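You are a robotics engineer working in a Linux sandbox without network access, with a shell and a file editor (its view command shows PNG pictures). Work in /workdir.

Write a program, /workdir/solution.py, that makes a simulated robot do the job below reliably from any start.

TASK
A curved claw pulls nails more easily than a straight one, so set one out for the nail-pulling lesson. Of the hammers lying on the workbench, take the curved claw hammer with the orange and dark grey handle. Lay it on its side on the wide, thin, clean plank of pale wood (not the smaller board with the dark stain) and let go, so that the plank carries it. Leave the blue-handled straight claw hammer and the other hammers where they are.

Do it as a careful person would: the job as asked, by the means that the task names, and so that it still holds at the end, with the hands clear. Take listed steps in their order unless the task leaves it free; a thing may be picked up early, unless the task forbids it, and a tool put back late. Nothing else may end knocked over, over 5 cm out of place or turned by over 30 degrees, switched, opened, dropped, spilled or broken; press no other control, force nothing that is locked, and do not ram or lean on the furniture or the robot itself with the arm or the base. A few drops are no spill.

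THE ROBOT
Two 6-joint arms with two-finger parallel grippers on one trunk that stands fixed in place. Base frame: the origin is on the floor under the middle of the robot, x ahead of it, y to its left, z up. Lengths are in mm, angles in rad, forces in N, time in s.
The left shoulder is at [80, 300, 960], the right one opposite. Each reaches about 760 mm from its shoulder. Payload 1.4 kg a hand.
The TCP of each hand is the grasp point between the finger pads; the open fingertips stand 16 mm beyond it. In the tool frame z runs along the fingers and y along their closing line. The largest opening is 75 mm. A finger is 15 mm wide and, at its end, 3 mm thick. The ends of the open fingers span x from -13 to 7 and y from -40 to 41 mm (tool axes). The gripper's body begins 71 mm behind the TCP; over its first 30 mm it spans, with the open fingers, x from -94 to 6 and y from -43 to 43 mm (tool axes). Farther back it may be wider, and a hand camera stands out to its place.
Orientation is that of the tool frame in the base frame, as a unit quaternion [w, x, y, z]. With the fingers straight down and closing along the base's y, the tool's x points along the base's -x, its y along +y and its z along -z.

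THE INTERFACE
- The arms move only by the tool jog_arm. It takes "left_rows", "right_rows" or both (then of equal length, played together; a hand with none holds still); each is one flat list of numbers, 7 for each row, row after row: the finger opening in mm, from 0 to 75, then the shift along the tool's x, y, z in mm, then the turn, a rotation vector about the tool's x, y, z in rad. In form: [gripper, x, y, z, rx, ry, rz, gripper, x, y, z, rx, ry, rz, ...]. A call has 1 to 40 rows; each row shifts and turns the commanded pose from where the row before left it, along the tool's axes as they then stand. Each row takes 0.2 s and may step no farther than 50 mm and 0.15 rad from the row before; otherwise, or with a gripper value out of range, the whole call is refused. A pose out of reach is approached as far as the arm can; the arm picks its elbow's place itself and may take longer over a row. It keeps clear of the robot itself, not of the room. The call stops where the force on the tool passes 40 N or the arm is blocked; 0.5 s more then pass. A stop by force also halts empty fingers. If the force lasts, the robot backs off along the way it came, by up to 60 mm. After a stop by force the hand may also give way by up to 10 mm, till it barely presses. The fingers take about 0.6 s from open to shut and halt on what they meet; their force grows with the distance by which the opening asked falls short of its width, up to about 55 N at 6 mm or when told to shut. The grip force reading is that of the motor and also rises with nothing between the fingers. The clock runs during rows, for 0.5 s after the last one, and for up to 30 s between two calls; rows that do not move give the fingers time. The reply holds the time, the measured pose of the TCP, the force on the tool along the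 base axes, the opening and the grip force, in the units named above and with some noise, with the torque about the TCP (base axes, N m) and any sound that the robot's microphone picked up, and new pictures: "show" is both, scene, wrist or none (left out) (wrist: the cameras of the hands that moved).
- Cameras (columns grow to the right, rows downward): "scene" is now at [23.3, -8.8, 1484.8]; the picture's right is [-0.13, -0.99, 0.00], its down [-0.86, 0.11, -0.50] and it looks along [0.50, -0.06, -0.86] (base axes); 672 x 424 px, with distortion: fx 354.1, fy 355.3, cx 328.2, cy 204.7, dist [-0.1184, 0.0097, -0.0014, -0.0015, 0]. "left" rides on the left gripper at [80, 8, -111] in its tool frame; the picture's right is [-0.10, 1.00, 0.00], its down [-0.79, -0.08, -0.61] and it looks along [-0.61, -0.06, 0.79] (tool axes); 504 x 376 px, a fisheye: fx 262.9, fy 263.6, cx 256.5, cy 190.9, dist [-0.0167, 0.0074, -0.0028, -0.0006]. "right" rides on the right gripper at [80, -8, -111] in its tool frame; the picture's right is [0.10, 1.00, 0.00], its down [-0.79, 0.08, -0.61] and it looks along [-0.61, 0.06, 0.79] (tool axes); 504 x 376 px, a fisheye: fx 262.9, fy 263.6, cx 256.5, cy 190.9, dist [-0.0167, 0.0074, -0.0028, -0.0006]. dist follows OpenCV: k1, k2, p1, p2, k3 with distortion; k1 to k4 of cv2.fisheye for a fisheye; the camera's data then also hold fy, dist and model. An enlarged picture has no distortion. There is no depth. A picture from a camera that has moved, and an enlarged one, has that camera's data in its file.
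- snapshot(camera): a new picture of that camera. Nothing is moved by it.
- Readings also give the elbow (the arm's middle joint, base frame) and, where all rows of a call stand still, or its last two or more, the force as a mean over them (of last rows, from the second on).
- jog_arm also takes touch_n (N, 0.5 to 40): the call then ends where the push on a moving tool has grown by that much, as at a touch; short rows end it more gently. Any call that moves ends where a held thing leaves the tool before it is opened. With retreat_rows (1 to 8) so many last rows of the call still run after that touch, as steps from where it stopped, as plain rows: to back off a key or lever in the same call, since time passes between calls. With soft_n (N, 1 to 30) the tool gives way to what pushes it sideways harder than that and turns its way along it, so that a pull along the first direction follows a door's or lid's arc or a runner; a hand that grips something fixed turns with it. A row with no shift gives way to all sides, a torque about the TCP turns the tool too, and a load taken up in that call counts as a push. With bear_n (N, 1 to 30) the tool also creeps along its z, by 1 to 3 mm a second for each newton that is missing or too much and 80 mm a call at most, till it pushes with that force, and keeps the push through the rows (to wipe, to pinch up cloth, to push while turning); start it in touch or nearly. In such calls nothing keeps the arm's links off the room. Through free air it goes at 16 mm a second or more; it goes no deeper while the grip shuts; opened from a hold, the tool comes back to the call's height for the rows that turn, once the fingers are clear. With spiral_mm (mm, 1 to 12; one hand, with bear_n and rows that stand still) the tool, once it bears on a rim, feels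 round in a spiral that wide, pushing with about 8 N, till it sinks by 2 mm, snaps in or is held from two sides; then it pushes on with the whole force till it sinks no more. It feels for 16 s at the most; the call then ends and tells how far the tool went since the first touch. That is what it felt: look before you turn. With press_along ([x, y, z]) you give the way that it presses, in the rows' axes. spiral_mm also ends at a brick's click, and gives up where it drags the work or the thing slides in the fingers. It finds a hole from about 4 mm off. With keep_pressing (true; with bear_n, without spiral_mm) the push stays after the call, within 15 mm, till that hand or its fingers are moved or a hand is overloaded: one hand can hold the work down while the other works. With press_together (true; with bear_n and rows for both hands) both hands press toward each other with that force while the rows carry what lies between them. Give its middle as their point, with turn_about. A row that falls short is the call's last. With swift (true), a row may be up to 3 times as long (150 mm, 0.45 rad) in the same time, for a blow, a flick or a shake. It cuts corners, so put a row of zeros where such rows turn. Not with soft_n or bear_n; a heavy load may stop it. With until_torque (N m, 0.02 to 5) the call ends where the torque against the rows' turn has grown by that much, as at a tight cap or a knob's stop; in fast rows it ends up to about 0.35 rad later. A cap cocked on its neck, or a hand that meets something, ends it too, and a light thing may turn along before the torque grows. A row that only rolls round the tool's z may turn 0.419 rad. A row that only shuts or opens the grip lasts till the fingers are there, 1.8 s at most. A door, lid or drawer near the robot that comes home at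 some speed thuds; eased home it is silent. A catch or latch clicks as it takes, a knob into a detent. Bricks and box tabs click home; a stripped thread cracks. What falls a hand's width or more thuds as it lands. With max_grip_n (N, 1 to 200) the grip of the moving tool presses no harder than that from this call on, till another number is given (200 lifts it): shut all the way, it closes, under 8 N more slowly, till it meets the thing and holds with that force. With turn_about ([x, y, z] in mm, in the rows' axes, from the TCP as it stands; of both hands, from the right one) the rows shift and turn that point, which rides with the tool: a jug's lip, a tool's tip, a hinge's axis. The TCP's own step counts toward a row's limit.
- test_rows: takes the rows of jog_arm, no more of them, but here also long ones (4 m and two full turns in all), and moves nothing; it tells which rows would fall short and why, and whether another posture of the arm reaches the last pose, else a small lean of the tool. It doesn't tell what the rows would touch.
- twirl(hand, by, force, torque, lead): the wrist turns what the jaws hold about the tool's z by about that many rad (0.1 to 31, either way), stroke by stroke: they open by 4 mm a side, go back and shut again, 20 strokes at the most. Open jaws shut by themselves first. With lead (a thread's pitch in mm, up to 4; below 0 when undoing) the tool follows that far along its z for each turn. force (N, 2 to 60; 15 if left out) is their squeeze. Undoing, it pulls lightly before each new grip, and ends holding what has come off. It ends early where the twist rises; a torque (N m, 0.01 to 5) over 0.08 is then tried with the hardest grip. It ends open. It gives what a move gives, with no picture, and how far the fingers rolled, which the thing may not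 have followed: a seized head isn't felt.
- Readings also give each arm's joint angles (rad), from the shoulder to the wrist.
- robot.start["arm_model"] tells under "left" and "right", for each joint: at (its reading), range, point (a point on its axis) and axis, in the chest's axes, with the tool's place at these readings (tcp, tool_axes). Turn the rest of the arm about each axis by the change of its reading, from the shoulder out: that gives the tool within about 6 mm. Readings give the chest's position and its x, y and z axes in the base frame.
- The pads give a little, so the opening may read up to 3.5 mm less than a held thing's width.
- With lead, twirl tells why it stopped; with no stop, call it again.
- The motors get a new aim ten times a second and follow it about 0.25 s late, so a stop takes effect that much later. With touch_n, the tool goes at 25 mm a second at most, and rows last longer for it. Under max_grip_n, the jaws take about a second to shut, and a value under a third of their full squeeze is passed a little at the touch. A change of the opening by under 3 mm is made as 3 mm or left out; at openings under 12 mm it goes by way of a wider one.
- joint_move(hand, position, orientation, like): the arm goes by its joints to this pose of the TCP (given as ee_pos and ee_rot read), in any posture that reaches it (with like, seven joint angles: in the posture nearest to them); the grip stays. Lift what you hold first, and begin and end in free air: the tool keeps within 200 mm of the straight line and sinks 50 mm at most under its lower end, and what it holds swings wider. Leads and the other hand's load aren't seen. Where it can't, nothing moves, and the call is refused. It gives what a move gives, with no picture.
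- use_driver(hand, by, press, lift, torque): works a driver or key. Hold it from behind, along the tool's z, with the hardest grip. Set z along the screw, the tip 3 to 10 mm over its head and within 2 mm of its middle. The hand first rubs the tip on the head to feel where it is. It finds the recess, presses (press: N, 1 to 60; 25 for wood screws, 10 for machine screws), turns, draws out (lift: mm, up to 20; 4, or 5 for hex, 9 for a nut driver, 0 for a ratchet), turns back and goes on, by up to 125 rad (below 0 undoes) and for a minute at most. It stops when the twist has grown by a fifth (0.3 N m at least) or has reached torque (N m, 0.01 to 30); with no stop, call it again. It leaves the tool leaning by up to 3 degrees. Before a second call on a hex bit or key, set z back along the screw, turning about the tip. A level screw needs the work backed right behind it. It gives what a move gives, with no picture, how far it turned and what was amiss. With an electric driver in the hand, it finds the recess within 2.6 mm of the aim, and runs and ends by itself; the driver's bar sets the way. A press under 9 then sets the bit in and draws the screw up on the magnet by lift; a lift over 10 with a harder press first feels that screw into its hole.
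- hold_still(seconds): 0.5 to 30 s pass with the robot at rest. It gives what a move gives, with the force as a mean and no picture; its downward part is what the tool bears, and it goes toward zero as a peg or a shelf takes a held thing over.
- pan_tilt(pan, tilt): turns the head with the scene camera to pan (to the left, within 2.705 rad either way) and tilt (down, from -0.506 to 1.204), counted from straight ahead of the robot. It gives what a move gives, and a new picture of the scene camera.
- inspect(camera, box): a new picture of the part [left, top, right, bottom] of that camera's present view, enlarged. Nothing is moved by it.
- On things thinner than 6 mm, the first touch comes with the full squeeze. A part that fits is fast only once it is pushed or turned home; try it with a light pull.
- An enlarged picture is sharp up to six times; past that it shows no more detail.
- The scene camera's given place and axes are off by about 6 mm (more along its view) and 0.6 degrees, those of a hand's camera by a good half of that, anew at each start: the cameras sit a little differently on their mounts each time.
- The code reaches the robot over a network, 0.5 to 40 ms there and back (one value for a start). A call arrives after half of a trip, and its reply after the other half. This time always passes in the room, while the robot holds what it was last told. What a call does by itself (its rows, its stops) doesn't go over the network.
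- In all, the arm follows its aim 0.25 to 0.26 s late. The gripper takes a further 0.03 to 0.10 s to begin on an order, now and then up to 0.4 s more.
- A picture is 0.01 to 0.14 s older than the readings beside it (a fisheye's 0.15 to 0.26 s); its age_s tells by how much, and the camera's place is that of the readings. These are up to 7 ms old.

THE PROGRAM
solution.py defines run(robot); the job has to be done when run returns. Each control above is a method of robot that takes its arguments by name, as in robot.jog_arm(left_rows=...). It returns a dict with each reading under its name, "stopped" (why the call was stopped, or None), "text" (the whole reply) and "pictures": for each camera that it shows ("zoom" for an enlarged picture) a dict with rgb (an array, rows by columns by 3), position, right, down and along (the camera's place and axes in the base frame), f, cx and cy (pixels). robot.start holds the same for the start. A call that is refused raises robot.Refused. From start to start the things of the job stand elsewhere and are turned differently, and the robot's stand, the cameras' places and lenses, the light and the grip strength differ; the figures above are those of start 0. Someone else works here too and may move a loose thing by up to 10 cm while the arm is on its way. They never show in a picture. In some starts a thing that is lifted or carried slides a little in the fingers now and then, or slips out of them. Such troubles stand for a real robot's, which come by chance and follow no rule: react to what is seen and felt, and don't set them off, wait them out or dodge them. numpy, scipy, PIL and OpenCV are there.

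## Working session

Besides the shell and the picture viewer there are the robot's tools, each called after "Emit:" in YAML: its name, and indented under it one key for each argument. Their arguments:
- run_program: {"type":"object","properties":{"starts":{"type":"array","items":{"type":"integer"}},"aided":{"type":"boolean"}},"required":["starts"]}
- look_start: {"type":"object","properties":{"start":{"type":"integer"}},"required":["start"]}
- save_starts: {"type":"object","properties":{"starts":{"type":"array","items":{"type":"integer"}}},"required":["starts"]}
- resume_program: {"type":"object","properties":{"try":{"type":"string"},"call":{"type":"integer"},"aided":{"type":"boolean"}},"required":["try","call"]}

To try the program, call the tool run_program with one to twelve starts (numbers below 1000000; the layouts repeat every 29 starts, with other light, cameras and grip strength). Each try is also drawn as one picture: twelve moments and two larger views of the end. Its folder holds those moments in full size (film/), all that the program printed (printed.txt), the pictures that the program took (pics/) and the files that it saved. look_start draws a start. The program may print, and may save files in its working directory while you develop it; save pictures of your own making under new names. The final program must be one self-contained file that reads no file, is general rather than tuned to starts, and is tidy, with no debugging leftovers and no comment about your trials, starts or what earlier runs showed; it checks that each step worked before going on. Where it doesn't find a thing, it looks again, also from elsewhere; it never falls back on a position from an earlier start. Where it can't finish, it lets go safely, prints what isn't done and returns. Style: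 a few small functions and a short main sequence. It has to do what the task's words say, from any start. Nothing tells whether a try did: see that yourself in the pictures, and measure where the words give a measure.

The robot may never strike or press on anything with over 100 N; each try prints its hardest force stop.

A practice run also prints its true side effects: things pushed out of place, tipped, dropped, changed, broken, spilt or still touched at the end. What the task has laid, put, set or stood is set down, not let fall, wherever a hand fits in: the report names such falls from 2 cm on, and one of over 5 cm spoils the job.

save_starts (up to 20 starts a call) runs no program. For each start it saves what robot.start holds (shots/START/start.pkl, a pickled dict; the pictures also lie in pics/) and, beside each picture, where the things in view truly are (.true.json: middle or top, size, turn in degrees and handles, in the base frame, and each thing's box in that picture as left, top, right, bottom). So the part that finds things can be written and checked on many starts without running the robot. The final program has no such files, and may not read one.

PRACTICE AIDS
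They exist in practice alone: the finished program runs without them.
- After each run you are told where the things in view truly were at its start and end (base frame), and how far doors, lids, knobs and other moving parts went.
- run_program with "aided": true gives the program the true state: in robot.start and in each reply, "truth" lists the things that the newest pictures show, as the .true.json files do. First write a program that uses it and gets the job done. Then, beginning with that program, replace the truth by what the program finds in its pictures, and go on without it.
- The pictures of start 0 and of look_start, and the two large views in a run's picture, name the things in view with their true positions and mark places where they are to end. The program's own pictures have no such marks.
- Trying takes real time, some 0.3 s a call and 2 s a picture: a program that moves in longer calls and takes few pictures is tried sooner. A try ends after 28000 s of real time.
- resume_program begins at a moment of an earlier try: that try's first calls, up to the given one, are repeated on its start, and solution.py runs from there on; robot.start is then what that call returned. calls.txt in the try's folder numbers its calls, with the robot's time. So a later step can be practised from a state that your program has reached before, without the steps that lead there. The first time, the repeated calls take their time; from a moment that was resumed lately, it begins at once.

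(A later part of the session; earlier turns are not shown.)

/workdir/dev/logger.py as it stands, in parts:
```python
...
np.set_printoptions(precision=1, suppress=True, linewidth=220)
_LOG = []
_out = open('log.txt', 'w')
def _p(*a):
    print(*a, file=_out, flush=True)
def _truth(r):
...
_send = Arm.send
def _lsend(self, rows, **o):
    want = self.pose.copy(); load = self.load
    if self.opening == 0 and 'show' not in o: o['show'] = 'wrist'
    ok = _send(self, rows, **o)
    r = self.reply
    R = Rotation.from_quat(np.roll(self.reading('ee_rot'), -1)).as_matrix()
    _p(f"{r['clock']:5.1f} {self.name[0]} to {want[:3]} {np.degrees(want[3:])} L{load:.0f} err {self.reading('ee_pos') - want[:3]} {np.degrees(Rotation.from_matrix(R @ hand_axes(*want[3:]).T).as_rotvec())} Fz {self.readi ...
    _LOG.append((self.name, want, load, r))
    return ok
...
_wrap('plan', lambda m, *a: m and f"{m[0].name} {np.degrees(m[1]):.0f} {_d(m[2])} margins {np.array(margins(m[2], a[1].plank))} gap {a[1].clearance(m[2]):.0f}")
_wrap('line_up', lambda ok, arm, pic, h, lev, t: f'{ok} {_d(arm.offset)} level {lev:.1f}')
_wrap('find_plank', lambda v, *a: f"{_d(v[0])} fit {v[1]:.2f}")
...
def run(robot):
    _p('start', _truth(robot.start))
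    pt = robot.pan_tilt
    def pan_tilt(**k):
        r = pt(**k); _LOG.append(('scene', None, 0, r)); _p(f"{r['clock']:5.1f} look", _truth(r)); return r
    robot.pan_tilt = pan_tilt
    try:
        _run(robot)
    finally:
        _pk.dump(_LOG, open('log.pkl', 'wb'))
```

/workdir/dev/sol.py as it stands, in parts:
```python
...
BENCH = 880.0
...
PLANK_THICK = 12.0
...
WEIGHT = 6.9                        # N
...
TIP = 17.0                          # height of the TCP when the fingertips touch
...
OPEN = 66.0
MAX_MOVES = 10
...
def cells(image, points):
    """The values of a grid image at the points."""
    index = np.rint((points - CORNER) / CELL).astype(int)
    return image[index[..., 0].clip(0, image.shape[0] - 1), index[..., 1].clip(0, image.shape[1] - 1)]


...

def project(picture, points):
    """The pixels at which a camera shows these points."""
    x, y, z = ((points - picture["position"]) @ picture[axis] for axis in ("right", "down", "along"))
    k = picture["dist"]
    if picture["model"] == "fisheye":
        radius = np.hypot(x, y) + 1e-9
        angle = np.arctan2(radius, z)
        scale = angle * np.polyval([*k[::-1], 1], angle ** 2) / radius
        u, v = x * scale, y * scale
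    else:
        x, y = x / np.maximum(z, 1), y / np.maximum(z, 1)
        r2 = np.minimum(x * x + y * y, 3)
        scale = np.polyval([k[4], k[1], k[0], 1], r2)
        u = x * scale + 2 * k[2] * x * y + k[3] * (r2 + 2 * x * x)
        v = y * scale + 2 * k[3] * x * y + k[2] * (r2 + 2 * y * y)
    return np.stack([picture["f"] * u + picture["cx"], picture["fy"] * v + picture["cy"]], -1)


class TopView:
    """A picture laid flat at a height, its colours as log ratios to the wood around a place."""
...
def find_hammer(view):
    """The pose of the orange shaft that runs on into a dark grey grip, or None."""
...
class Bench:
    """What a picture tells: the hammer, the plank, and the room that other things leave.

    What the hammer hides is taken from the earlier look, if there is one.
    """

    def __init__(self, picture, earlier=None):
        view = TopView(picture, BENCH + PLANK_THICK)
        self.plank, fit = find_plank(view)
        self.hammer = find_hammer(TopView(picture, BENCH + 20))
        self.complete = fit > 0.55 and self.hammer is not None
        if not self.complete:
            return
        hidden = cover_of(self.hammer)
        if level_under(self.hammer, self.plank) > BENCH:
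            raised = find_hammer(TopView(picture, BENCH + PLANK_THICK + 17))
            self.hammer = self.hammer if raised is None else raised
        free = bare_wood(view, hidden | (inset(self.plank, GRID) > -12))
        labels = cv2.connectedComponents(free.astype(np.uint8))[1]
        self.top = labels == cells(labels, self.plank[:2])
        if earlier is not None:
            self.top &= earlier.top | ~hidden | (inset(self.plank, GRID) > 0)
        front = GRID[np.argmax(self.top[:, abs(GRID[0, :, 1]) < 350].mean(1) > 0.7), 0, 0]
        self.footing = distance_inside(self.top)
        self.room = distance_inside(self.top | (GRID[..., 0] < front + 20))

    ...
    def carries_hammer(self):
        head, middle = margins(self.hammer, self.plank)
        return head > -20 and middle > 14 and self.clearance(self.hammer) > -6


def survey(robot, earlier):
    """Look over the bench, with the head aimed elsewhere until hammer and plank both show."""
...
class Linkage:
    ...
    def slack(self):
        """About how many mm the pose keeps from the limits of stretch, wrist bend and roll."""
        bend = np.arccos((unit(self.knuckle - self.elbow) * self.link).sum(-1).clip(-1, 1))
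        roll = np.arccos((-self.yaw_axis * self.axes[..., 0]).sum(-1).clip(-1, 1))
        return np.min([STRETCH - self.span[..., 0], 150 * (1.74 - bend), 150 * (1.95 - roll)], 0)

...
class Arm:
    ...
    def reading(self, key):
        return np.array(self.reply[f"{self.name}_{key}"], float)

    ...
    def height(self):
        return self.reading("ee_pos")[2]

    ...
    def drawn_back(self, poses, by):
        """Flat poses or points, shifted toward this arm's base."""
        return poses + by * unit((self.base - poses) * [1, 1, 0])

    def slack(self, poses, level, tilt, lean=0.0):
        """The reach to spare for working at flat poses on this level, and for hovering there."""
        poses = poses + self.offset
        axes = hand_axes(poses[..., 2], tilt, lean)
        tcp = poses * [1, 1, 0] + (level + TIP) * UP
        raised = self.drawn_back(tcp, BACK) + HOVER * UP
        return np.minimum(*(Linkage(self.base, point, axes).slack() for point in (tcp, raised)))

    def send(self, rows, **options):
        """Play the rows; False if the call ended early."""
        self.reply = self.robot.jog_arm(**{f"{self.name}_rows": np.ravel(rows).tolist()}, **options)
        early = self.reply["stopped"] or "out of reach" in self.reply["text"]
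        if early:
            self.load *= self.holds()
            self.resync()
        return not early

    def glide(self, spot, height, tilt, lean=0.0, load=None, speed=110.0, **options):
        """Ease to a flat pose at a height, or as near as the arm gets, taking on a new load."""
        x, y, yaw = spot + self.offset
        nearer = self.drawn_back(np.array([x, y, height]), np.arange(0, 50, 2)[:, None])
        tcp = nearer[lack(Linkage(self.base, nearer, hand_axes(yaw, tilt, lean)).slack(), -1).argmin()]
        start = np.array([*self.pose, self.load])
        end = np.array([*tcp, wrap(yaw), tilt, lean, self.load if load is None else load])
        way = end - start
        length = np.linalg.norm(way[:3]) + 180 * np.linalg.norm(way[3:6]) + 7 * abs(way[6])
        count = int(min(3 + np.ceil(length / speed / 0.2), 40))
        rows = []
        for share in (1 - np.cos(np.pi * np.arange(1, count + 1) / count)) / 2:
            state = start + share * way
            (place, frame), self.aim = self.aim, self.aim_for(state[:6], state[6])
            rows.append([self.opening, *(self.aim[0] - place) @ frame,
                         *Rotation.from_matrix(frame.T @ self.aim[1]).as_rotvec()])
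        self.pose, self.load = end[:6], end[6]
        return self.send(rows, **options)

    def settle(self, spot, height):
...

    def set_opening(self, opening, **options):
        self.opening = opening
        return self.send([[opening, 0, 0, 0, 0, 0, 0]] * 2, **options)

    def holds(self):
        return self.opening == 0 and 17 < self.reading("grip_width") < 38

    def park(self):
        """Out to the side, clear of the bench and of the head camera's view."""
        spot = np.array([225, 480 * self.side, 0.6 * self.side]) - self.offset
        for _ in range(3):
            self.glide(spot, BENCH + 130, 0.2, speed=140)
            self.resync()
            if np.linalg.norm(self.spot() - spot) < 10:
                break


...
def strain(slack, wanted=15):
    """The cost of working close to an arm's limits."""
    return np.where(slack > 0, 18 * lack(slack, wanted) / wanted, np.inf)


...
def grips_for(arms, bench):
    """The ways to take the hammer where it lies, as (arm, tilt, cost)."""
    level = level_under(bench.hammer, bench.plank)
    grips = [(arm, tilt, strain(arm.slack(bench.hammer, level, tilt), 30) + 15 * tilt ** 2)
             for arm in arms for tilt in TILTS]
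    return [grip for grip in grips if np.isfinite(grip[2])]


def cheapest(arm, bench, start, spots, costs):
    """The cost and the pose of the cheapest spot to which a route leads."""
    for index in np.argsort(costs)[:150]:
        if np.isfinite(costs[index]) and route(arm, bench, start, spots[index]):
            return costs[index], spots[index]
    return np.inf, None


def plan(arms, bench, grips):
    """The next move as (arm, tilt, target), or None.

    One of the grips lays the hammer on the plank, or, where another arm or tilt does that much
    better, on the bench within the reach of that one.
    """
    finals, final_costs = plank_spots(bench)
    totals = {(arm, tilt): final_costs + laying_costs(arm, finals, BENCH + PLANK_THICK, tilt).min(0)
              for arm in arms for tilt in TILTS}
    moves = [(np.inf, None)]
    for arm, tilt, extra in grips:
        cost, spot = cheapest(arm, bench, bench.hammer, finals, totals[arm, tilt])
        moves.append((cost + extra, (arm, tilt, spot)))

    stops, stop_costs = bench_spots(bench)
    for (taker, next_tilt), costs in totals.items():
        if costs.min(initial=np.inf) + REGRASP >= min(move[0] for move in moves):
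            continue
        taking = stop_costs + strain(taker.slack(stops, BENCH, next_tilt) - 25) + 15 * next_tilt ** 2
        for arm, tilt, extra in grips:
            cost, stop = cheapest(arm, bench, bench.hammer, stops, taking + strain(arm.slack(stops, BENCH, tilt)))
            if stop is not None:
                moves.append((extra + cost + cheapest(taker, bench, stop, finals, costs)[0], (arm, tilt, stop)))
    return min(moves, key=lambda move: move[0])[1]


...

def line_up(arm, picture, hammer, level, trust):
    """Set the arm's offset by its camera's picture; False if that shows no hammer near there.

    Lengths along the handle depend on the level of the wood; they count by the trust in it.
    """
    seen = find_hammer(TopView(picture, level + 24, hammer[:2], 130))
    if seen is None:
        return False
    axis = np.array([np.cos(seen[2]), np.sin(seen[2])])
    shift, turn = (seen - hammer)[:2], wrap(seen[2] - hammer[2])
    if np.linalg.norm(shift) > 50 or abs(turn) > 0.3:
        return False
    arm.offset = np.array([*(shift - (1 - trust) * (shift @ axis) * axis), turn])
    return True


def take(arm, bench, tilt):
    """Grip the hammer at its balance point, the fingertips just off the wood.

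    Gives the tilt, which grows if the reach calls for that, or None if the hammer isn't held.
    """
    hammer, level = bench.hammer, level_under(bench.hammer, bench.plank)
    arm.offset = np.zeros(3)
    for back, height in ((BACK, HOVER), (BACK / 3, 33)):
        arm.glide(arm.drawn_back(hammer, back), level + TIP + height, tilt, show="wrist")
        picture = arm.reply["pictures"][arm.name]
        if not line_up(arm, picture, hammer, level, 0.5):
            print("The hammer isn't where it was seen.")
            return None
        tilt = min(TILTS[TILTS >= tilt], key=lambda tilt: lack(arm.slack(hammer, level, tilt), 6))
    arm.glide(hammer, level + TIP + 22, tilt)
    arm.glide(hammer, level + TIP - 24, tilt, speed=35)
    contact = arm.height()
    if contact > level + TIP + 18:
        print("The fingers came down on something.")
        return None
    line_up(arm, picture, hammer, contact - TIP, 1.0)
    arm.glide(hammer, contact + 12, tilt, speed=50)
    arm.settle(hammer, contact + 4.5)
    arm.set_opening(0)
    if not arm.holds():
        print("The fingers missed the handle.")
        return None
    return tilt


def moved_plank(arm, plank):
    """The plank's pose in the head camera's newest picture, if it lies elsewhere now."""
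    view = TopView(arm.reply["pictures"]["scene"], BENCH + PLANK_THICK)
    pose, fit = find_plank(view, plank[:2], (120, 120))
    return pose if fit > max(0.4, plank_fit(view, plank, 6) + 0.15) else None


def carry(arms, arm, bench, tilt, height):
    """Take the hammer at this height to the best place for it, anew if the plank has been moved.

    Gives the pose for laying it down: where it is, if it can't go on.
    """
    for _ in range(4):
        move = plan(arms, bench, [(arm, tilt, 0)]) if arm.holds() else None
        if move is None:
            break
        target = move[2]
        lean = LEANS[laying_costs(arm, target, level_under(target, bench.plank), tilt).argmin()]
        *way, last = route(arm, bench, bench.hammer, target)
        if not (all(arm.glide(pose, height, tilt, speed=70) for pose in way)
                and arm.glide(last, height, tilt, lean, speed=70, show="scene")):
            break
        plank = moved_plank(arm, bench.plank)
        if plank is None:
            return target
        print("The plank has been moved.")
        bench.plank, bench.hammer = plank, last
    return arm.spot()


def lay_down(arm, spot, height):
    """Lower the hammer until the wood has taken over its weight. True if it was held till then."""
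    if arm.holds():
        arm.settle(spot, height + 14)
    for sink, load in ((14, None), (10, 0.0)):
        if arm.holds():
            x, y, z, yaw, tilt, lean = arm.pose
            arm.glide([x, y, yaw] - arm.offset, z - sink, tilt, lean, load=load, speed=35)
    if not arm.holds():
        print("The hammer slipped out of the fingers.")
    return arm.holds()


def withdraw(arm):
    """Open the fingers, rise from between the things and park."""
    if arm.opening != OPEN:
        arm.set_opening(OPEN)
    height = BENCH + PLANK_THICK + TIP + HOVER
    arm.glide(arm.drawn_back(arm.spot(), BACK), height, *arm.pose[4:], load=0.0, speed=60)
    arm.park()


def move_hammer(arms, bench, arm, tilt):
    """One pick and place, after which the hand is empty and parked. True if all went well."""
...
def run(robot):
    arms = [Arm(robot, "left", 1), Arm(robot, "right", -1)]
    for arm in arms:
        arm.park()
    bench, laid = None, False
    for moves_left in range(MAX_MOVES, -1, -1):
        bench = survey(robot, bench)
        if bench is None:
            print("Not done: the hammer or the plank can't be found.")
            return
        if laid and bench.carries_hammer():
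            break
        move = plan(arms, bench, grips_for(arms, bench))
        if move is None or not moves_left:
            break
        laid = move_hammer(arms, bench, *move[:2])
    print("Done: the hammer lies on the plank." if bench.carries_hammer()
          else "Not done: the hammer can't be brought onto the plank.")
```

```bash
cd /workdir; python3 - <<'E'
import pickle,glob,numpy as np
np.set_printoptions(precision=0,suppress=True,linewidth=200)
rows=[]
for d in sorted(glob.glob('runs/01[1-3]_start*')):
    L=pickle.load(open(d+'/log.pkl','rb'))
    for j in range(3,len(L)-1):
        n,w,l,r=L[j]
        if n=='scene' or L[j+1][0]!=n or L[j-1][0]!=n: continue
        if 17<r[n+'_grip_width']<38 and L[j+1][3][n+'_grip_width']>60:
            z=lambda k:L[k][3][n+'_ee_pos'][2]; F=lambda k:L[k][3][n+'_force'][2]
            h=[x for x in r.get('truth',[]) if x['name'][:4]=='oran']
            print(d[5:],n[0],f"err {z(j-2)-L[j-2][1][2]:.0f} {z(j-1)-L[j-1][1][2]:.0f} {z(j)-w[2]:.0f} dz {z(j-1)-z(j-2):.0f} {z(j)-z(j-1):.0f} F {F(j-2):.0f} {F(j-1):.0f} {F(j):.0f}", h and (h[0]['centre'][2],h[0]['tilt'],h[0]['foot_top_z'][0]), end=' | ' if len(rows)%2==0 else '\n'); rows.append(1)
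E
```

```text
011_start1 r err 8 13 15 dz -14 -8 F -7 -4 4 (894.0, 90, 878.0) | 011_start1 l err 12 6 10 dz -26 -6 F -5 -6 0 (917.0, 93, 888.0)
011_start10 r err 9 10 15 dz -18 -6 F -5 -3 8 (894.0, 90, 878.0) | 011_start10 l err 5 11 13 dz -14 -8 F -7 -4 4 (906.0, 89, 886.0)
011_start11 r err 6 10 15 dz -16 -5 F -8 -4 6 (894.0, 90, 878.0) | 011_start11 l err 8 8 14 dz -20 -4 F -9 -5 7 (905.0, 89, 889.0)
011_start2 r err 9 10 13 dz -19 -7 F -4 -5 6 (894.0, 90, 878.0) | 011_start2 l err 4 10 14 dz -14 -6 F -6 -3 4 (906.0, 89, 887.0)
011_start26 r err 9 11 15 dz -18 -6 F -9 -5 5 (895.0, 90, 879.0) | 011_start26 l err 7 12 14 dz -15 -8 F -9 -4 4 (905.0, 89, 889.0)
011_start4 r err 7 10 14 dz -17 -6 F -8 -5 6 (894.0, 90, 878.0) | 011_start4 l err 2 14 16 dz -8 -9 F -4 -0 -1 (905.0, 89, 889.0)
012_start0 r err 6 11 18 dz -8 -3 F -6 -3 6 (894.0, 90, 878.0) | 012_start0 l err 4 10 18 dz -8 -3 F -4 -3 4 (905.0, 89, 888.0)
012_start1 r err 14 14 22 dz -14 -2 F -4 -3 7 (894.0, 90, 878.0) | 012_start1 l err 9 9 15 dz -14 -4 F -8 1 3 (920.0, 94, 887.0)
012_start10 r err 10 11 19 dz -14 -1 F -4 -3 6 (894.0, 90, 878.0) | 012_start10 l err -4 5 12 dz -6 -3 F -9 -5 4 (907.0, 89, 884.0)
012_start12 r err 4 17 24 dz -1 -3 F -6 -1 4 (905.0, 89, 888.0) | 012_start13 r err 2 7 15 dz -9 -2 F -4 -1 6 (905.0, 89, 888.0)
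012_start15 r err 10 13 22 dz -10 -2 F -4 -3 10 (894.0, 90, 877.0) | 012_start15 l err 7 12 16 dz -9 -6 F -4 -3 5 (905.0, 89, 888.0)
012_start20 r err 9 11 18 dz -12 -3 F -7 0 2 (905.0, 89, 889.0) | 012_start22 r err 11 18 25 dz -7 -4 F -4 2 8 (894.0, 90, 878.0)
012_start22 l err -3 3 9 dz -8 -5 F -8 -4 2 (906.0, 89, 886.0) | 012_start23 r err -8 -1 7 dz -7 -2 F -5 -3 5 (905.0, 89, 888.0)
012_start25 r err 1 8 13 dz -7 -4 F -8 -4 6 (894.0, 90, 878.0) | 012_start25 l err 6 14 22 dz -6 -2 F -6 -1 7 (905.0, 89, 888.0)
012_start6 r err -1 7 14 dz -6 -3 F -11 -2 7 (905.0, 89, 888.0) | 012_start7 r err 17 30 37 dz -1 -3 F -1 5 11 (895.0, 89, 876.0)
012_start7 r err 2 11 19 dz -5 -2 F -6 -1 6 (895.0, 89, 876.0) | 012_start7 r err 2 14 22 dz -2 -2 F -5 0 7 (895.0, 89, 876.0)
012_start7 r err -2 4 12 dz -8 -2 F -7 -5 6 (894.0, 90, 878.0) | 012_start7 r err -5 6 14 dz -3 -2 F -8 -2 7 (895.0, 89, 876.0)
012_start7 r err -0 13 21 dz -1 -2 F -4 0 6 (895.0, 89, 876.0) | 012_start7 r err 7 20 27 dz -1 -3 F -4 2 9 (906.0, 89, 885.0)
013_start11 r err -3 6 13 dz -6 -3 F -8 -4 4 (894.0, 90, 878.0) | 013_start11 l err 7 10 18 dz -11 -2 F -3 -0 5 (905.0, 89, 889.0)
013_start14 r err -10 -0 7 dz -4 -3 F -10 -4 -1 (905.0, 89, 888.0) | 013_start16 r err -7 7 14 dz 0 -3 F -7 -4 4 (907.0, 89, 885.0)
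013_start17 r err 0 1 8 dz -13 -4 F -9 -4 3 (912.0, 92, 889.0) | 013_start18 r err 8 14 21 dz -7 -3 F -5 1 3 (906.0, 89, 887.0)
013_start19 r err 6 12 19 dz -8 -2 F -7 -4 6 (905.0, 89, 887.0) | 013_start21 r err -4 3 10 dz -7 -3 F -9 -3 -1 (905.0, 89, 888.0)
013_start24 r err 9 13 19 dz -11 -4 F -4 -2 3 (905.0, 89, 888.0) | 013_start27 r err -1 12 20 dz -1 -2 F -8 1 5 (905.0, 89, 889.0)
013_start28 r err 10 14 22 dz -10 -2 F -3 -4 5 (905.0, 89, 888.0) | 013_start7 r err 4 15 23 dz -2 -2 F -4 1 5 (905.0, 89, 887.0)
013_start9 r err 4 11 17 dz -7 -4 F -7 -4 8 (894.0, 90, 878.0) | 013_start9 l err 2 9 18 dz -7 -2 F -6 -2 5 (907.0, 90, 889.0)
```

```bash
cd /workdir; python3 - <<'E'
s=open('dev/sol.py').read()
def rep(a,b):
    global s
    assert s.count(a)==1,(s.count(a),a)
    s=s.replace(a,b)

rep('''        self.top = labels == cells(labels, self.plank[:2])
        if earlier is not None:
''','''        self.top = labels == cells(labels, self.plank[:2])
        self.steady = earlier is not None and np.linalg.norm(self.hammer - earlier.hammer) < 6
        if earlier is not None:
''')
rep('''    What the hammer hides is taken from the earlier look, if there is one.
''','''    What the hammer hides is taken from the earlier look, if there is one. The hammer is steady if
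    it lies where that look showed it.
''')
rep('''        """Play the rows; False if the call ended early."""
        self.reply = self.robot.jog_arm(**{f"{self.name}_rows": np.ravel(rows).tolist()}, **options)
        early = self.reply["stopped"] or "out of reach" in self.reply["text"]
        if early:
''','''        """Play the rows; False if the call ended early or was refused."""
        try:
            self.reply = self.robot.jog_arm(**{f"{self.name}_rows": np.ravel(rows).tolist()})
            early = self.reply["stopped"] or "out of reach" in self.reply["text"]
        except self.robot.Refused:
            early = True
        if early:
''')
rep("def send(self, rows, **options):","def send(self, rows):")
rep("load=None, speed=110.0, **options):","load=None, speed=110.0):")
rep('''        length = np.linalg.norm(way[:3]) + 180 * np.linalg.norm(way[3:6]) + 7 * abs(way[6])
        count = int(min(3 + np.ceil(length / speed / 0.2), 40))
''','''        turn = np.linalg.norm(way[3:6])
        length = np.linalg.norm(way[:3]) + 180 * turn + 7 * abs(way[6])
        count = int(min(np.ceil(max(3 + length / speed / 0.2, 12 * turn)), 40))
''')
rep("        return self.send(rows, **options)\n","        return self.send(rows)\n")
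rep('''    def set_opening(self, opening, **options):
        self.opening = opening
        return self.send([[opening, 0, 0, 0, 0, 0, 0]] * 2, **options)
''','''    def sink(self, by, load):
        """Command the hand lower, taking on a new load. Gives how far it has really sunk."""
        before, (x, y, z, yaw, tilt, lean) = self.height(), self.pose
        self.glide([x, y, yaw] - self.offset, z - by, tilt, lean, load=load, speed=35)
        return before - self.height()

    def set_opening(self, opening):
        self.opening = opening
        self.send([[opening, 0, 0, 0, 0, 0, 0]] * 2)
''')
rep('''def line_up(arm, picture, hammer, level, trust):
    """Set the arm's offset by its camera's picture; False if that shows no hammer near there.

    Lengths along the handle depend on the level of the wood; they count by the trust in it.
    """
    seen = find_hammer(TopView(picture, level + 24, hammer[:2], 130))
''','''def line_up(arm, picture, bench, level, trust):
    """Set the arm's offset by its camera's picture; False if the hammer may have been moved.

    Lengths along the handle depend on the level of the wood; they count by the trust in it.
    """
    hammer = bench.hammer
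    seen = find_hammer(TopView(picture, level + 24, hammer[:2], 130))
''')
rep('''    if np.linalg.norm(shift) > 50 or abs(turn) > 0.3:
''','''    if max(np.linalg.norm(shift), 170 * abs(turn)) > (50 if bench.steady else 25):
''')
rep('''        arm.glide(arm.drawn_back(hammer, back), level + TIP + height, tilt, show="wrist")
        picture = arm.reply["pictures"][arm.name]
        if not line_up(arm, picture, hammer, level, 0.5):
''','''        arm.glide(arm.drawn_back(hammer, back), level + TIP + height, tilt)
        picture = snapshot(arm.robot, arm.name)
        if not line_up(arm, picture, bench, level, 0.5):
''')
rep("line_up(arm, picture, hammer, contact - TIP, 1.0)","line_up(arm, picture, bench, contact - TIP, 1.0)")
rep('''def moved_plank(arm, plank):
    """The plank's pose in the head camera's newest picture, if it lies elsewhere now."""
    view = TopView(arm.reply["pictures"]["scene"], BENCH + PLANK_THICK)
''','''def moved_plank(robot, plank):
    """The plank's pose in a new picture of the head camera, if it lies elsewhere now."""
    view = TopView(snapshot(robot, "scene"), BENCH + PLANK_THICK)
''')
rep('''and arm.glide(last, height, tilt, lean, speed=70, show="scene")):''','''and arm.glide(last, height, tilt, lean, speed=70)):''')
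rep("moved_plank(arm, bench.plank)","moved_plank(arm.robot, bench.plank)")
rep('''def project(picture, points):''','''def snapshot(robot, camera):
    return robot.snapshot(camera=camera)["pictures"][camera]


def project(picture, points):''')
rep('''    for sink, load in ((14, None), (10, 0.0)):
        if arm.holds():
            x, y, z, yaw, tilt, lean = arm.pose
            arm.glide([x, y, yaw] - arm.offset, z - sink, tilt, lean, load=load, speed=35)
''','''    if arm.holds():
        arm.sink(14, WEIGHT)
    for _ in range(4):
        if not arm.holds() or arm.sink(10, 0.0) < 6:
            break
''')
rep('''    if arm.opening != OPEN:
        arm.set_opening(OPEN)
''','''    for _ in range(3):
        if arm.opening != OPEN or arm.reading("grip_width") < OPEN - 8:
            arm.set_opening(OPEN)
''')
i=s.index("    bench, laid = None, False\n")
s=s[:i]+'''    bench = survey(robot, None)
    for _ in range(MAX_MOVES):
        if bench is None:
            break
        move = plan(arms, bench, grips_for(arms, bench))
        laid = move is not None and move_hammer(arms, bench, *move[:2])
        bench = survey(robot, bench)
        if laid and bench is not None and bench.carries_hammer():
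            break
    if bench is None:
        print("Not done: the hammer or the plank can't be found.")
    elif not bench.carries_hammer():
        print("Not done: the hammer can't be brought onto the plank.")
    else:
        print("Done: the hammer lies on the plank.")
'''
open('dev/sol.py','w').write(s)
E
awk 'length>108{print FILENAME": "FNR": "length}' dev/sol.py; grep -n "line_up" runs/01[23]*/log.txt | head -3
```

```text
dev/sol.py: 490: 114
dev/sol.py: 492: 112
runs/012_start0/log.txt:9:    line_up True [ 1.5 -3.8  4.7] level 880.0
runs/012_start0/log.txt:11:    line_up True [ 2.7 -7.1  4.8] level 880.0
runs/012_start0/log.txt:14:    line_up True [ 3.9 -6.9  4.4] level 880.4
```

```bash
cd /workdir; python3 - <<'E'
s=open('dev/sol.py').read()
def rep(a,b):
    global s
    assert s.count(a)==1,(s.count(a),a)
    s=s.replace(a,b)
rep('''def line_up(arm, picture, bench, level, trust):
    """Set the arm's offset by its camera's picture; False if the hammer may have been moved.
''','''def line_up(arm, picture, hammer, level, trust, limit):
    """Set the arm's offset by its camera's picture; False if no hammer shows within the limit.
''')
rep('''    hammer = bench.hammer
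    seen =''','''    seen =''')
rep("> (50 if bench.steady else 25):","> limit:")
rep("if not line_up(arm, picture, bench, level, 0.5):","if not line_up(arm, picture, hammer, level, 0.5, 55 if bench.steady else 27):")
rep("line_up(arm, picture, bench, contact - TIP, 1.0)","line_up(arm, picture, hammer, contact - TIP, 1.0, 70)")
rep('''            print("The hammer isn't where it was seen.")''','''            print("The hammer may have been moved; looking again.")''')
rep('''            cost, stop = cheapest(arm, bench, bench.hammer, stops, taking + strain(arm.slack(stops, BENCH, tilt)))
            if stop is not None:
                moves.append((extra + cost + cheapest(taker, bench, stop, finals, costs)[0], (arm, tilt, stop)))
''','''            giving = strain(arm.slack(stops, BENCH, tilt))
            cost, stop = cheapest(arm, bench, bench.hammer, stops, giving + taking)
            if stop is not None:
                rest = cheapest(taker, bench, stop, finals, costs)[0]
                moves.append((extra + cost + rest, (arm, tilt, stop)))
''')
open('dev/sol.py','w').write(s)

l=open('dev/logger.py').read()
l=l.replace('''    if self.opening == 0 and 'show' not in o: o['show'] = 'wrist'
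    ok = _send(self, rows, **o)
''','''    _SHOW[0] = self.opening == 0
    ok = _send(self, rows)
''').replace("_LOG = []","_LOG = []; _SHOW = [False]")
l=l.replace("lambda ok, arm, pic, h, lev, t:","lambda ok, arm, pic, h, lev, t, lim:")
l=l.replace('''    robot.pan_tilt = pan_tilt
''','''    robot.pan_tilt = pan_tilt
    jog = robot.jog_arm
    robot.jog_arm = lambda **k: jog(**k, **({'show': 'wrist'} if _SHOW[0] and 'truth' in robot.start else {}))
    snap = robot.snapshot
    def snapshot_(**k):
        r = snap(**k); _SNAP.append((k, r)); _p('      snap', k['camera'], _truth(r)); return r
    robot.snapshot = snapshot_
''').replace("_LOG = [];","_LOG = []; _SNAP = [];").replace("        _pk.dump(_LOG, open('log.pkl', 'wb'))","        _pk.dump(_LOG, open('log.pkl', 'wb')); _pk.dump(_SNAP, open('snap.pkl', 'wb'))")
open('dev/logger.py','w').write(l)
E
cat dev/sol.py dev/logger.py > solution.py; python3 -m pyflakes dev/sol.py 2>&1 | head; df -h /workdir | tail -1; du -sh runs
```

```text
python3.13: No module named pyflakes
/dev/vda        252G  2.7G   79G   4% /
1.1G	runs
```

Emit:
run_program:
  starts: [30,31,33,39,40,55,62,80]
  aided: true

```text
start 30: the program ran to its end; ended at 184 s after 81 calls; force stops 0; side effects: none; picture: runs/014_start30/film.png
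truly, at the start (base frame, mm): orange curved claw hammer middle [667.0, -131.0, 894.0], turned -90.0 degrees; thin plank middle [636.0, 190.0, 886.0], turned -101.0 degrees; blue straight claw hammer middle [656.0, -334.0, 895.0], turned -90.0 degrees; gripping tool drawer middle [629.0, 440.0, 746.0], slid to 0.0 (shut 0.0, open 360.0); measuring tool drawer middle [629.0, -60.0, 746.0], slid to 0.0 (shut 0.0, open 360.0); tack tray middle [710.0, 450.0, 891.0], turned -90.0 degrees; finishing tool drawer middle [629.0, -560.0, 746.0], slid to 0.0 (shut 0.0, open 360.0)
truly, at the end (base frame, mm): orange curved claw hammer middle [649.0, 148.0, 905.0], turned -166.0 degrees; thin plank middle [636.0, 190.0, 886.0], turned -101.0 degrees; blue straight claw hammer middle [656.0, -334.0, 895.0], turned -90.0 degrees; oil dish middle [545.0, -765.0, 894.0], turned -90.0 degrees
truly, parts that move: gripping tool drawer slides from 0 (shut) to 360 (open) mm: 0 at the start, 0 to 0 on the way, 0 at the end; measuring tool drawer slides from 0 (shut) to 360 (open) mm: 0 at the start, 0 to 0 on the way, 0 at the end; finishing tool drawer slides from 0 (shut) to 360 (open) mm: 0 at the start, 0 to 0 on the way, 0 at the end; bench scale tare button slides from 0 (shut) to 2 (open) mm: -0 at the start, -0 to -0 on the way, -0 at the end
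The hammer may have been moved; looking again.
Done: the hammer lies on the plank.

start 31: the program ran to its end; ended at 125 s after 53 calls; force stops 0; side effects: none; picture: runs/014_start31/film.png
truly, at the start (base frame, mm): orange curved claw hammer middle [617.0, -131.0, 894.0], turned -90.0 degrees; thin plank middle [469.0, 107.0, 886.0], turned 124.0 degrees; blue straight claw hammer middle [606.0, -334.0, 895.0], turned -90.0 degrees; gripping tool drawer middle [579.0, 440.0, 746.0], slid to 0.0 (shut 0.0, open 360.0); tack tray middle [660.0, 450.0, 891.0], turned -90.0 degrees; measuring tool drawer middle [579.0, -60.0, 746.0], slid to 0.0 (shut 0.0, open 360.0); finishing tool drawer middle [579.0, -560.0, 746.0], slid to 0.0 (shut 0.0, open 360.0); bench scale tare button middle [594.0, 625.0, 899.0], slid to -0.0 (shut 0.0, open 2.0)
truly, at the end (base frame, mm): orange curved claw hammer middle [503.0, 86.0, 905.0], turned -146.0 degrees; thin plank middle [469.0, 107.0, 886.0], turned 125.0 degrees; blue straight claw hammer middle [606.0, -334.0, 895.0], turned -90.0 degrees; oil dish middle [495.0, -765.0, 894.0], turned -90.0 degrees; bench scale tare button middle [594.0, 625.0, 899.0], slid to -0.0 (shut 0.0, open 2.0); sanding block middle [405.0, -860.0, 895.0], turned -78.0 degrees; gripping tool drawer middle [579.0, 440.0, 746.0], slid to 0.0 (shut 0.0, open 360.0)
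truly, parts that move: gripping tool drawer slides from 0 (shut) to 360 (open) mm: 0 at the start, 0 to 0 on the way, 0 at the end; measuring tool drawer slides from 0 (shut) to 360 (open) mm: 0 at the start, 0 to 0 on the way, 0 at the end; finishing tool drawer slides from 0 (shut) to 360 (open) mm: 0 at the start, 0 to 0 on the way, 0 at the end; bench scale tare button slides from 0 (shut) to 2 (open) mm: -0 at the start, -0 to -0 on the way, -0 at the end
The hammer may have been moved; looking again.
Done: the hammer lies on the plank.

start 33: the program ran to its end; ended at 114 s after 52 calls; force stops 0; side effects: none; picture: runs/014_start33/film.png
truly, at the start (base frame, mm): orange curved claw hammer middle [617.0, -131.0, 894.0], turned -90.0 degrees; thin plank middle [623.0, 107.0, 886.0], turned 113.0 degrees; blue straight claw hammer middle [606.0, -334.0, 895.0], turned -90.0 degrees; gripping tool drawer middle [579.0, 440.0, 746.0], slid to 0.0 (shut 0.0, open 360.0); tack tray middle [660.0, 450.0, 891.0], turned -90.0 degrees; measuring tool drawer middle [579.0, -60.0, 746.0], slid to 0.0 (shut 0.0, open 360.0); finishing tool drawer middle [579.0, -560.0, 746.0], slid to 0.0 (shut 0.0, open 360.0); bench scale tare button middle [594.0, 625.0, 899.0], slid to -0.0 (shut 0.0, open 2.0)
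truly, at the end (base frame, mm): orange curved claw hammer middle [609.0, 73.0, 905.0], turned -156.0 degrees; thin plank middle [623.0, 107.0, 886.0], turned 113.0 degrees; blue straight claw hammer middle [606.0, -334.0, 895.0], turned -90.0 degrees; bench scale tare button middle [594.0, 625.0, 899.0], slid to -0.0 (shut 0.0, open 2.0); oil dish middle [495.0, -765.0, 894.0], turned -90.0 degrees; sanding block middle [405.0, -860.0, 895.0], turned -78.0 degrees; gripping tool drawer middle [579.0, 440.0, 746.0], slid to 0.0 (shut 0.0, open 360.0)
truly, parts that move: gripping tool drawer slides from 0 (shut) to 360 (open) mm: 0 at the start, 0 to 0 on the way, 0 at the end; measuring tool drawer slides from 0 (shut) to 360 (open) mm: 0 at the start, 0 to 0 on the way, 0 at the end; finishing tool drawer slides from 0 (shut) to 360 (open) mm: 0 at the start, 0 to 0 on the way, 0 at the end; bench scale tare button slides from 0 (shut) to 2 (open) mm: -0 at the start, -0 to -0 on the way, -0 at the end
Done: the hammer lies on the plank.

start 39: the program ran to its end; ended at 105 s after 50 calls; force stops 0; side effects: none; picture: runs/014_start39/film.png
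truly, at the start (base frame, mm): orange curved claw hammer middle [617.0, -131.0, 894.0], turned -90.0 degrees; thin plank middle [456.0, 170.0, 886.0], turned -13.0 degrees; blue straight claw hammer middle [606.0, -334.0, 895.0], turned -90.0 degrees; gripping tool drawer middle [579.0, 440.0, 746.0], slid to 0.0 (shut 0.0, open 360.0); tack tray middle [660.0, 450.0, 891.0], turned -90.0 degrees; measuring tool drawer middle [579.0, -60.0, 746.0], slid to 0.0 (shut 0.0, open 360.0); bench scale tare button middle [594.0, 625.0, 899.0], slid to -0.0 (shut 0.0, open 2.0); finishing tool drawer middle [579.0, -560.0, 746.0], slid to 0.0 (shut 0.0, open 360.0)
truly, at the end (base frame, mm): orange curved claw hammer middle [494.0, 151.0, 905.0], turned -103.0 degrees; thin plank middle [456.0, 170.0, 886.0], turned -13.0 degrees; blue straight claw hammer middle [606.0, -334.0, 895.0], turned -90.0 degrees; oil dish middle [495.0, -765.0, 894.0], turned -90.0 degrees; bench scale tare button middle [594.0, 625.0, 899.0], slid to -0.0 (shut 0.0, open 2.0); gripping tool drawer middle [579.0, 440.0, 746.0], slid to 0.0 (shut 0.0, open 360.0)
truly, parts that move: gripping tool drawer slides from 0 (shut) to 360 (open) mm: 0 at the start, 0 to 0 on the way, 0 at the end; measuring tool drawer slides from 0 (shut) to 360 (open) mm: 0 at the start, 0 to 0 on the way, 0 at the end; bench scale tare button slides from 0 (shut) to 2 (open) mm: -0 at the start, -0 to -0 on the way, -0 at the end; finishing tool drawer slides from 0 (shut) to 360 (open) mm: 0 at the start, 0 to 0 on the way, 0 at the end
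Done: the hammer lies on the plank.

start 40: the program ran to its end; ended at 110 s after 51 calls; force stops 0; side effects: none; picture: runs/014_start40/film.png
truly, at the start (base frame, mm): orange curved claw hammer middle [617.0, -231.0, 894.0], turned -90.0 degrees; thin plank middle [606.0, 178.0, 886.0], turned 2.0 degrees; blue straight claw hammer middle [606.0, -434.0, 895.0], turned -90.0 degrees; gripping tool drawer middle [579.0, 340.0, 746.0], slid to 0.0 (shut 0.0, open 360.0); measuring tool drawer middle [579.0, -160.0, 746.0], slid to 0.0 (shut 0.0, open 360.0); tack tray middle [660.0, 350.0, 891.0], turned -90.0 degrees; bench scale tare button middle [594.0, 525.0, 899.0], slid to -0.0 (shut 0.0, open 2.0)
truly, at the end (base frame, mm): orange curved claw hammer middle [631.0, 143.0, 905.0], turned -119.0 degrees; thin plank middle [606.0, 178.0, 886.0], turned 2.0 degrees; blue straight claw hammer middle [606.0, -434.0, 895.0], turned -90.0 degrees; bench scale tare button middle [594.0, 525.0, 899.0], slid to -0.0 (shut 0.0, open 2.0)
truly, parts that move: gripping tool drawer slides from 0 (shut) to 360 (open) mm: 0 at the start, 0 to 0 on the way, 0 at the end; measuring tool drawer slides from 0 (shut) to 360 (open) mm: 0 at the start, 0 to 0 on the way, 0 at the end; bench scale tare button slides from 0 (shut) to 2 (open) mm: -0 at the start, -0 to -0 on the way, -0 at the end
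Done: the hammer lies on the plank.

start 55: the program ran to its end; ended at 111 s after 53 calls; force stops 1, the hardest at 40 N; side effects: none; picture: runs/014_start55/film.png
truly, at the start (base frame, mm): orange curved claw hammer middle [617.0, -181.0, 894.0], turned -90.0 degrees; thin plank middle [614.0, 123.0, 886.0], turned -16.0 degrees; blue straight claw hammer middle [606.0, -384.0, 895.0], turned -90.0 degrees; gripping tool drawer middle [579.0, 390.0, 746.0], slid to 0.0 (shut 0.0, open 360.0); measuring tool drawer middle [579.0, -110.0, 746.0], slid to 0.0 (shut 0.0, open 360.0); tack tray middle [660.0, 400.0, 891.0], turned -90.0 degrees; bench scale tare button middle [594.0, 575.0, 899.0], slid to -0.0 (shut 0.0, open 2.0); finishing tool drawer middle [579.0, -610.0, 746.0], slid to 0.0 (shut 0.0, open 360.0)
truly, at the end (base frame, mm): orange curved claw hammer middle [645.0, 71.0, 905.0], turned -131.0 degrees; thin plank middle [614.0, 123.0, 886.0], turned -16.0 degrees; blue straight claw hammer middle [606.0, -384.0, 895.0], turned -90.0 degrees; bench scale tare button middle [594.0, 575.0, 899.0], slid to -0.0 (shut 0.0, open 2.0); oil dish middle [495.0, -815.0, 894.0], turned -90.0 degrees
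truly, parts that move: gripping tool drawer slides from 0 (shut) to 360 (open) mm: 0 at the start, 0 to 0 on the way, 0 at the end; measuring tool drawer slides from 0 (shut) to 360 (open) mm: 0 at the start, 0 to 0 on the way, 0 at the end; bench scale tare button slides from 0 (shut) to 2 (open) mm: -0 at the start, -0 to -0 on the way, -0 at the end; finishing tool drawer slides from 0 (shut) to 360 (open) mm: 0 at the start, 0 to 0 on the way, 0 at the end
Done: the hammer lies on the plank.

start 62: the program ran to its end; ended at 111 s after 50 calls; force stops 0; side effects: none; picture: runs/014_start62/film.png
truly, at the start (base frame, mm): orange curved claw hammer middle [617.0, -131.0, 894.0], turned -90.0 degrees; thin plank middle [623.0, 107.0, 886.0], turned 113.0 degrees; blue straight claw hammer middle [606.0, -334.0, 895.0], turned -90.0 degrees; gripping tool drawer middle [579.0, 440.0, 746.0], slid to 0.0 (shut 0.0, open 360.0); tack tray middle [660.0, 450.0, 891.0], turned -90.0 degrees; measuring tool drawer middle [579.0, -60.0, 746.0], slid to 0.0 (shut 0.0, open 360.0); finishing tool drawer middle [579.0, -560.0, 746.0], slid to 0.0 (shut 0.0, open 360.0); bench scale tare button middle [594.0, 625.0, 899.0], slid to -0.0 (shut 0.0, open 2.0)
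truly, at the end (base frame, mm): orange curved claw hammer middle [623.0, 59.0, 905.0], turned -157.0 degrees; thin plank middle [623.0, 107.0, 886.0], turned 113.0 degrees; blue straight claw hammer middle [606.0, -334.0, 895.0], turned -90.0 degrees; bench scale tare button middle [594.0, 625.0, 899.0], slid to -0.0 (shut 0.0, open 2.0); oil dish middle [495.0, -765.0, 894.0], turned -90.0 degrees; sanding block middle [405.0, -860.0, 895.0], turned -78.0 degrees; gripping tool drawer middle [579.0, 440.0, 746.0], slid to 0.0 (shut 0.0, open 360.0)
truly, parts that move: gripping tool drawer slides from 0 (shut) to 360 (open) mm: 0 at the start, 0 to 0 on the way, 0 at the end; measuring tool drawer slides from 0 (shut) to 360 (open) mm: 0 at the start, 0 to 0 on the way, 0 at the end; finishing tool drawer slides from 0 (shut) to 360 (open) mm: 0 at the start, 0 to 0 on the way, 0 at the end; bench scale tare button slides from 0 (shut) to 2 (open) mm: -0 at the start, -0 to -0 on the way, -0 at the end
Done: the hammer lies on the plank.

start 80: the program ran to its end; ended at 113 s after 51 calls; force stops 0; side effects: none; picture: runs/014_start80/film.png
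truly, at the start (base frame, mm): orange curved claw hammer middle [617.0, -181.0, 894.0], turned -90.0 degrees; thin plank middle [539.0, 133.0, 886.0], turned -71.0 degrees; blue straight claw hammer middle [606.0, -384.0, 895.0], turned -90.0 degrees; gripping tool drawer middle [579.0, 390.0, 746.0], slid to 0.0 (shut 0.0, open 360.0); measuring tool drawer middle [579.0, -110.0, 746.0], slid to 0.0 (shut 0.0, open 360.0); tack tray middle [660.0, 400.0, 891.0], turned -90.0 degrees; bench scale tare button middle [594.0, 575.0, 899.0], slid to -0.0 (shut 0.0, open 2.0); finishing tool drawer middle [579.0, -610.0, 746.0], slid to 0.0 (shut 0.0, open 360.0)
truly, at the end (base frame, mm): orange curved claw hammer middle [550.0, 85.0, 905.0], turned -162.0 degrees; thin plank middle [539.0, 133.0, 886.0], turned -71.0 degrees; blue straight claw hammer middle [606.0, -384.0, 895.0], turned -90.0 degrees; bench scale tare button middle [594.0, 575.0, 899.0], slid to -0.0 (shut 0.0, open 2.0); gripping tool drawer middle [579.0, 390.0, 746.0], slid to 0.0 (shut 0.0, open 360.0); oil dish middle [495.0, -815.0, 894.0], turned -90.0 degrees
truly, parts that move: gripping tool drawer slides from 0 (shut) to 360 (open) mm: 0 at the start, 0 to 0 on the way, 0 at the end; measuring tool drawer slides from 0 (shut) to 360 (open) mm: 0 at the start, 0 to 0 on the way, 0 at the end; bench scale tare button slides from 0 (shut) to 2 (open) mm: -0 at the start, -0 to -0 on the way, -0 at the end; finishing tool drawer slides from 0 (shut) to 360 (open) mm: 0 at the start, 0 to 0 on the way, 0 at the end
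Done: the hammer lies on the plank.
```

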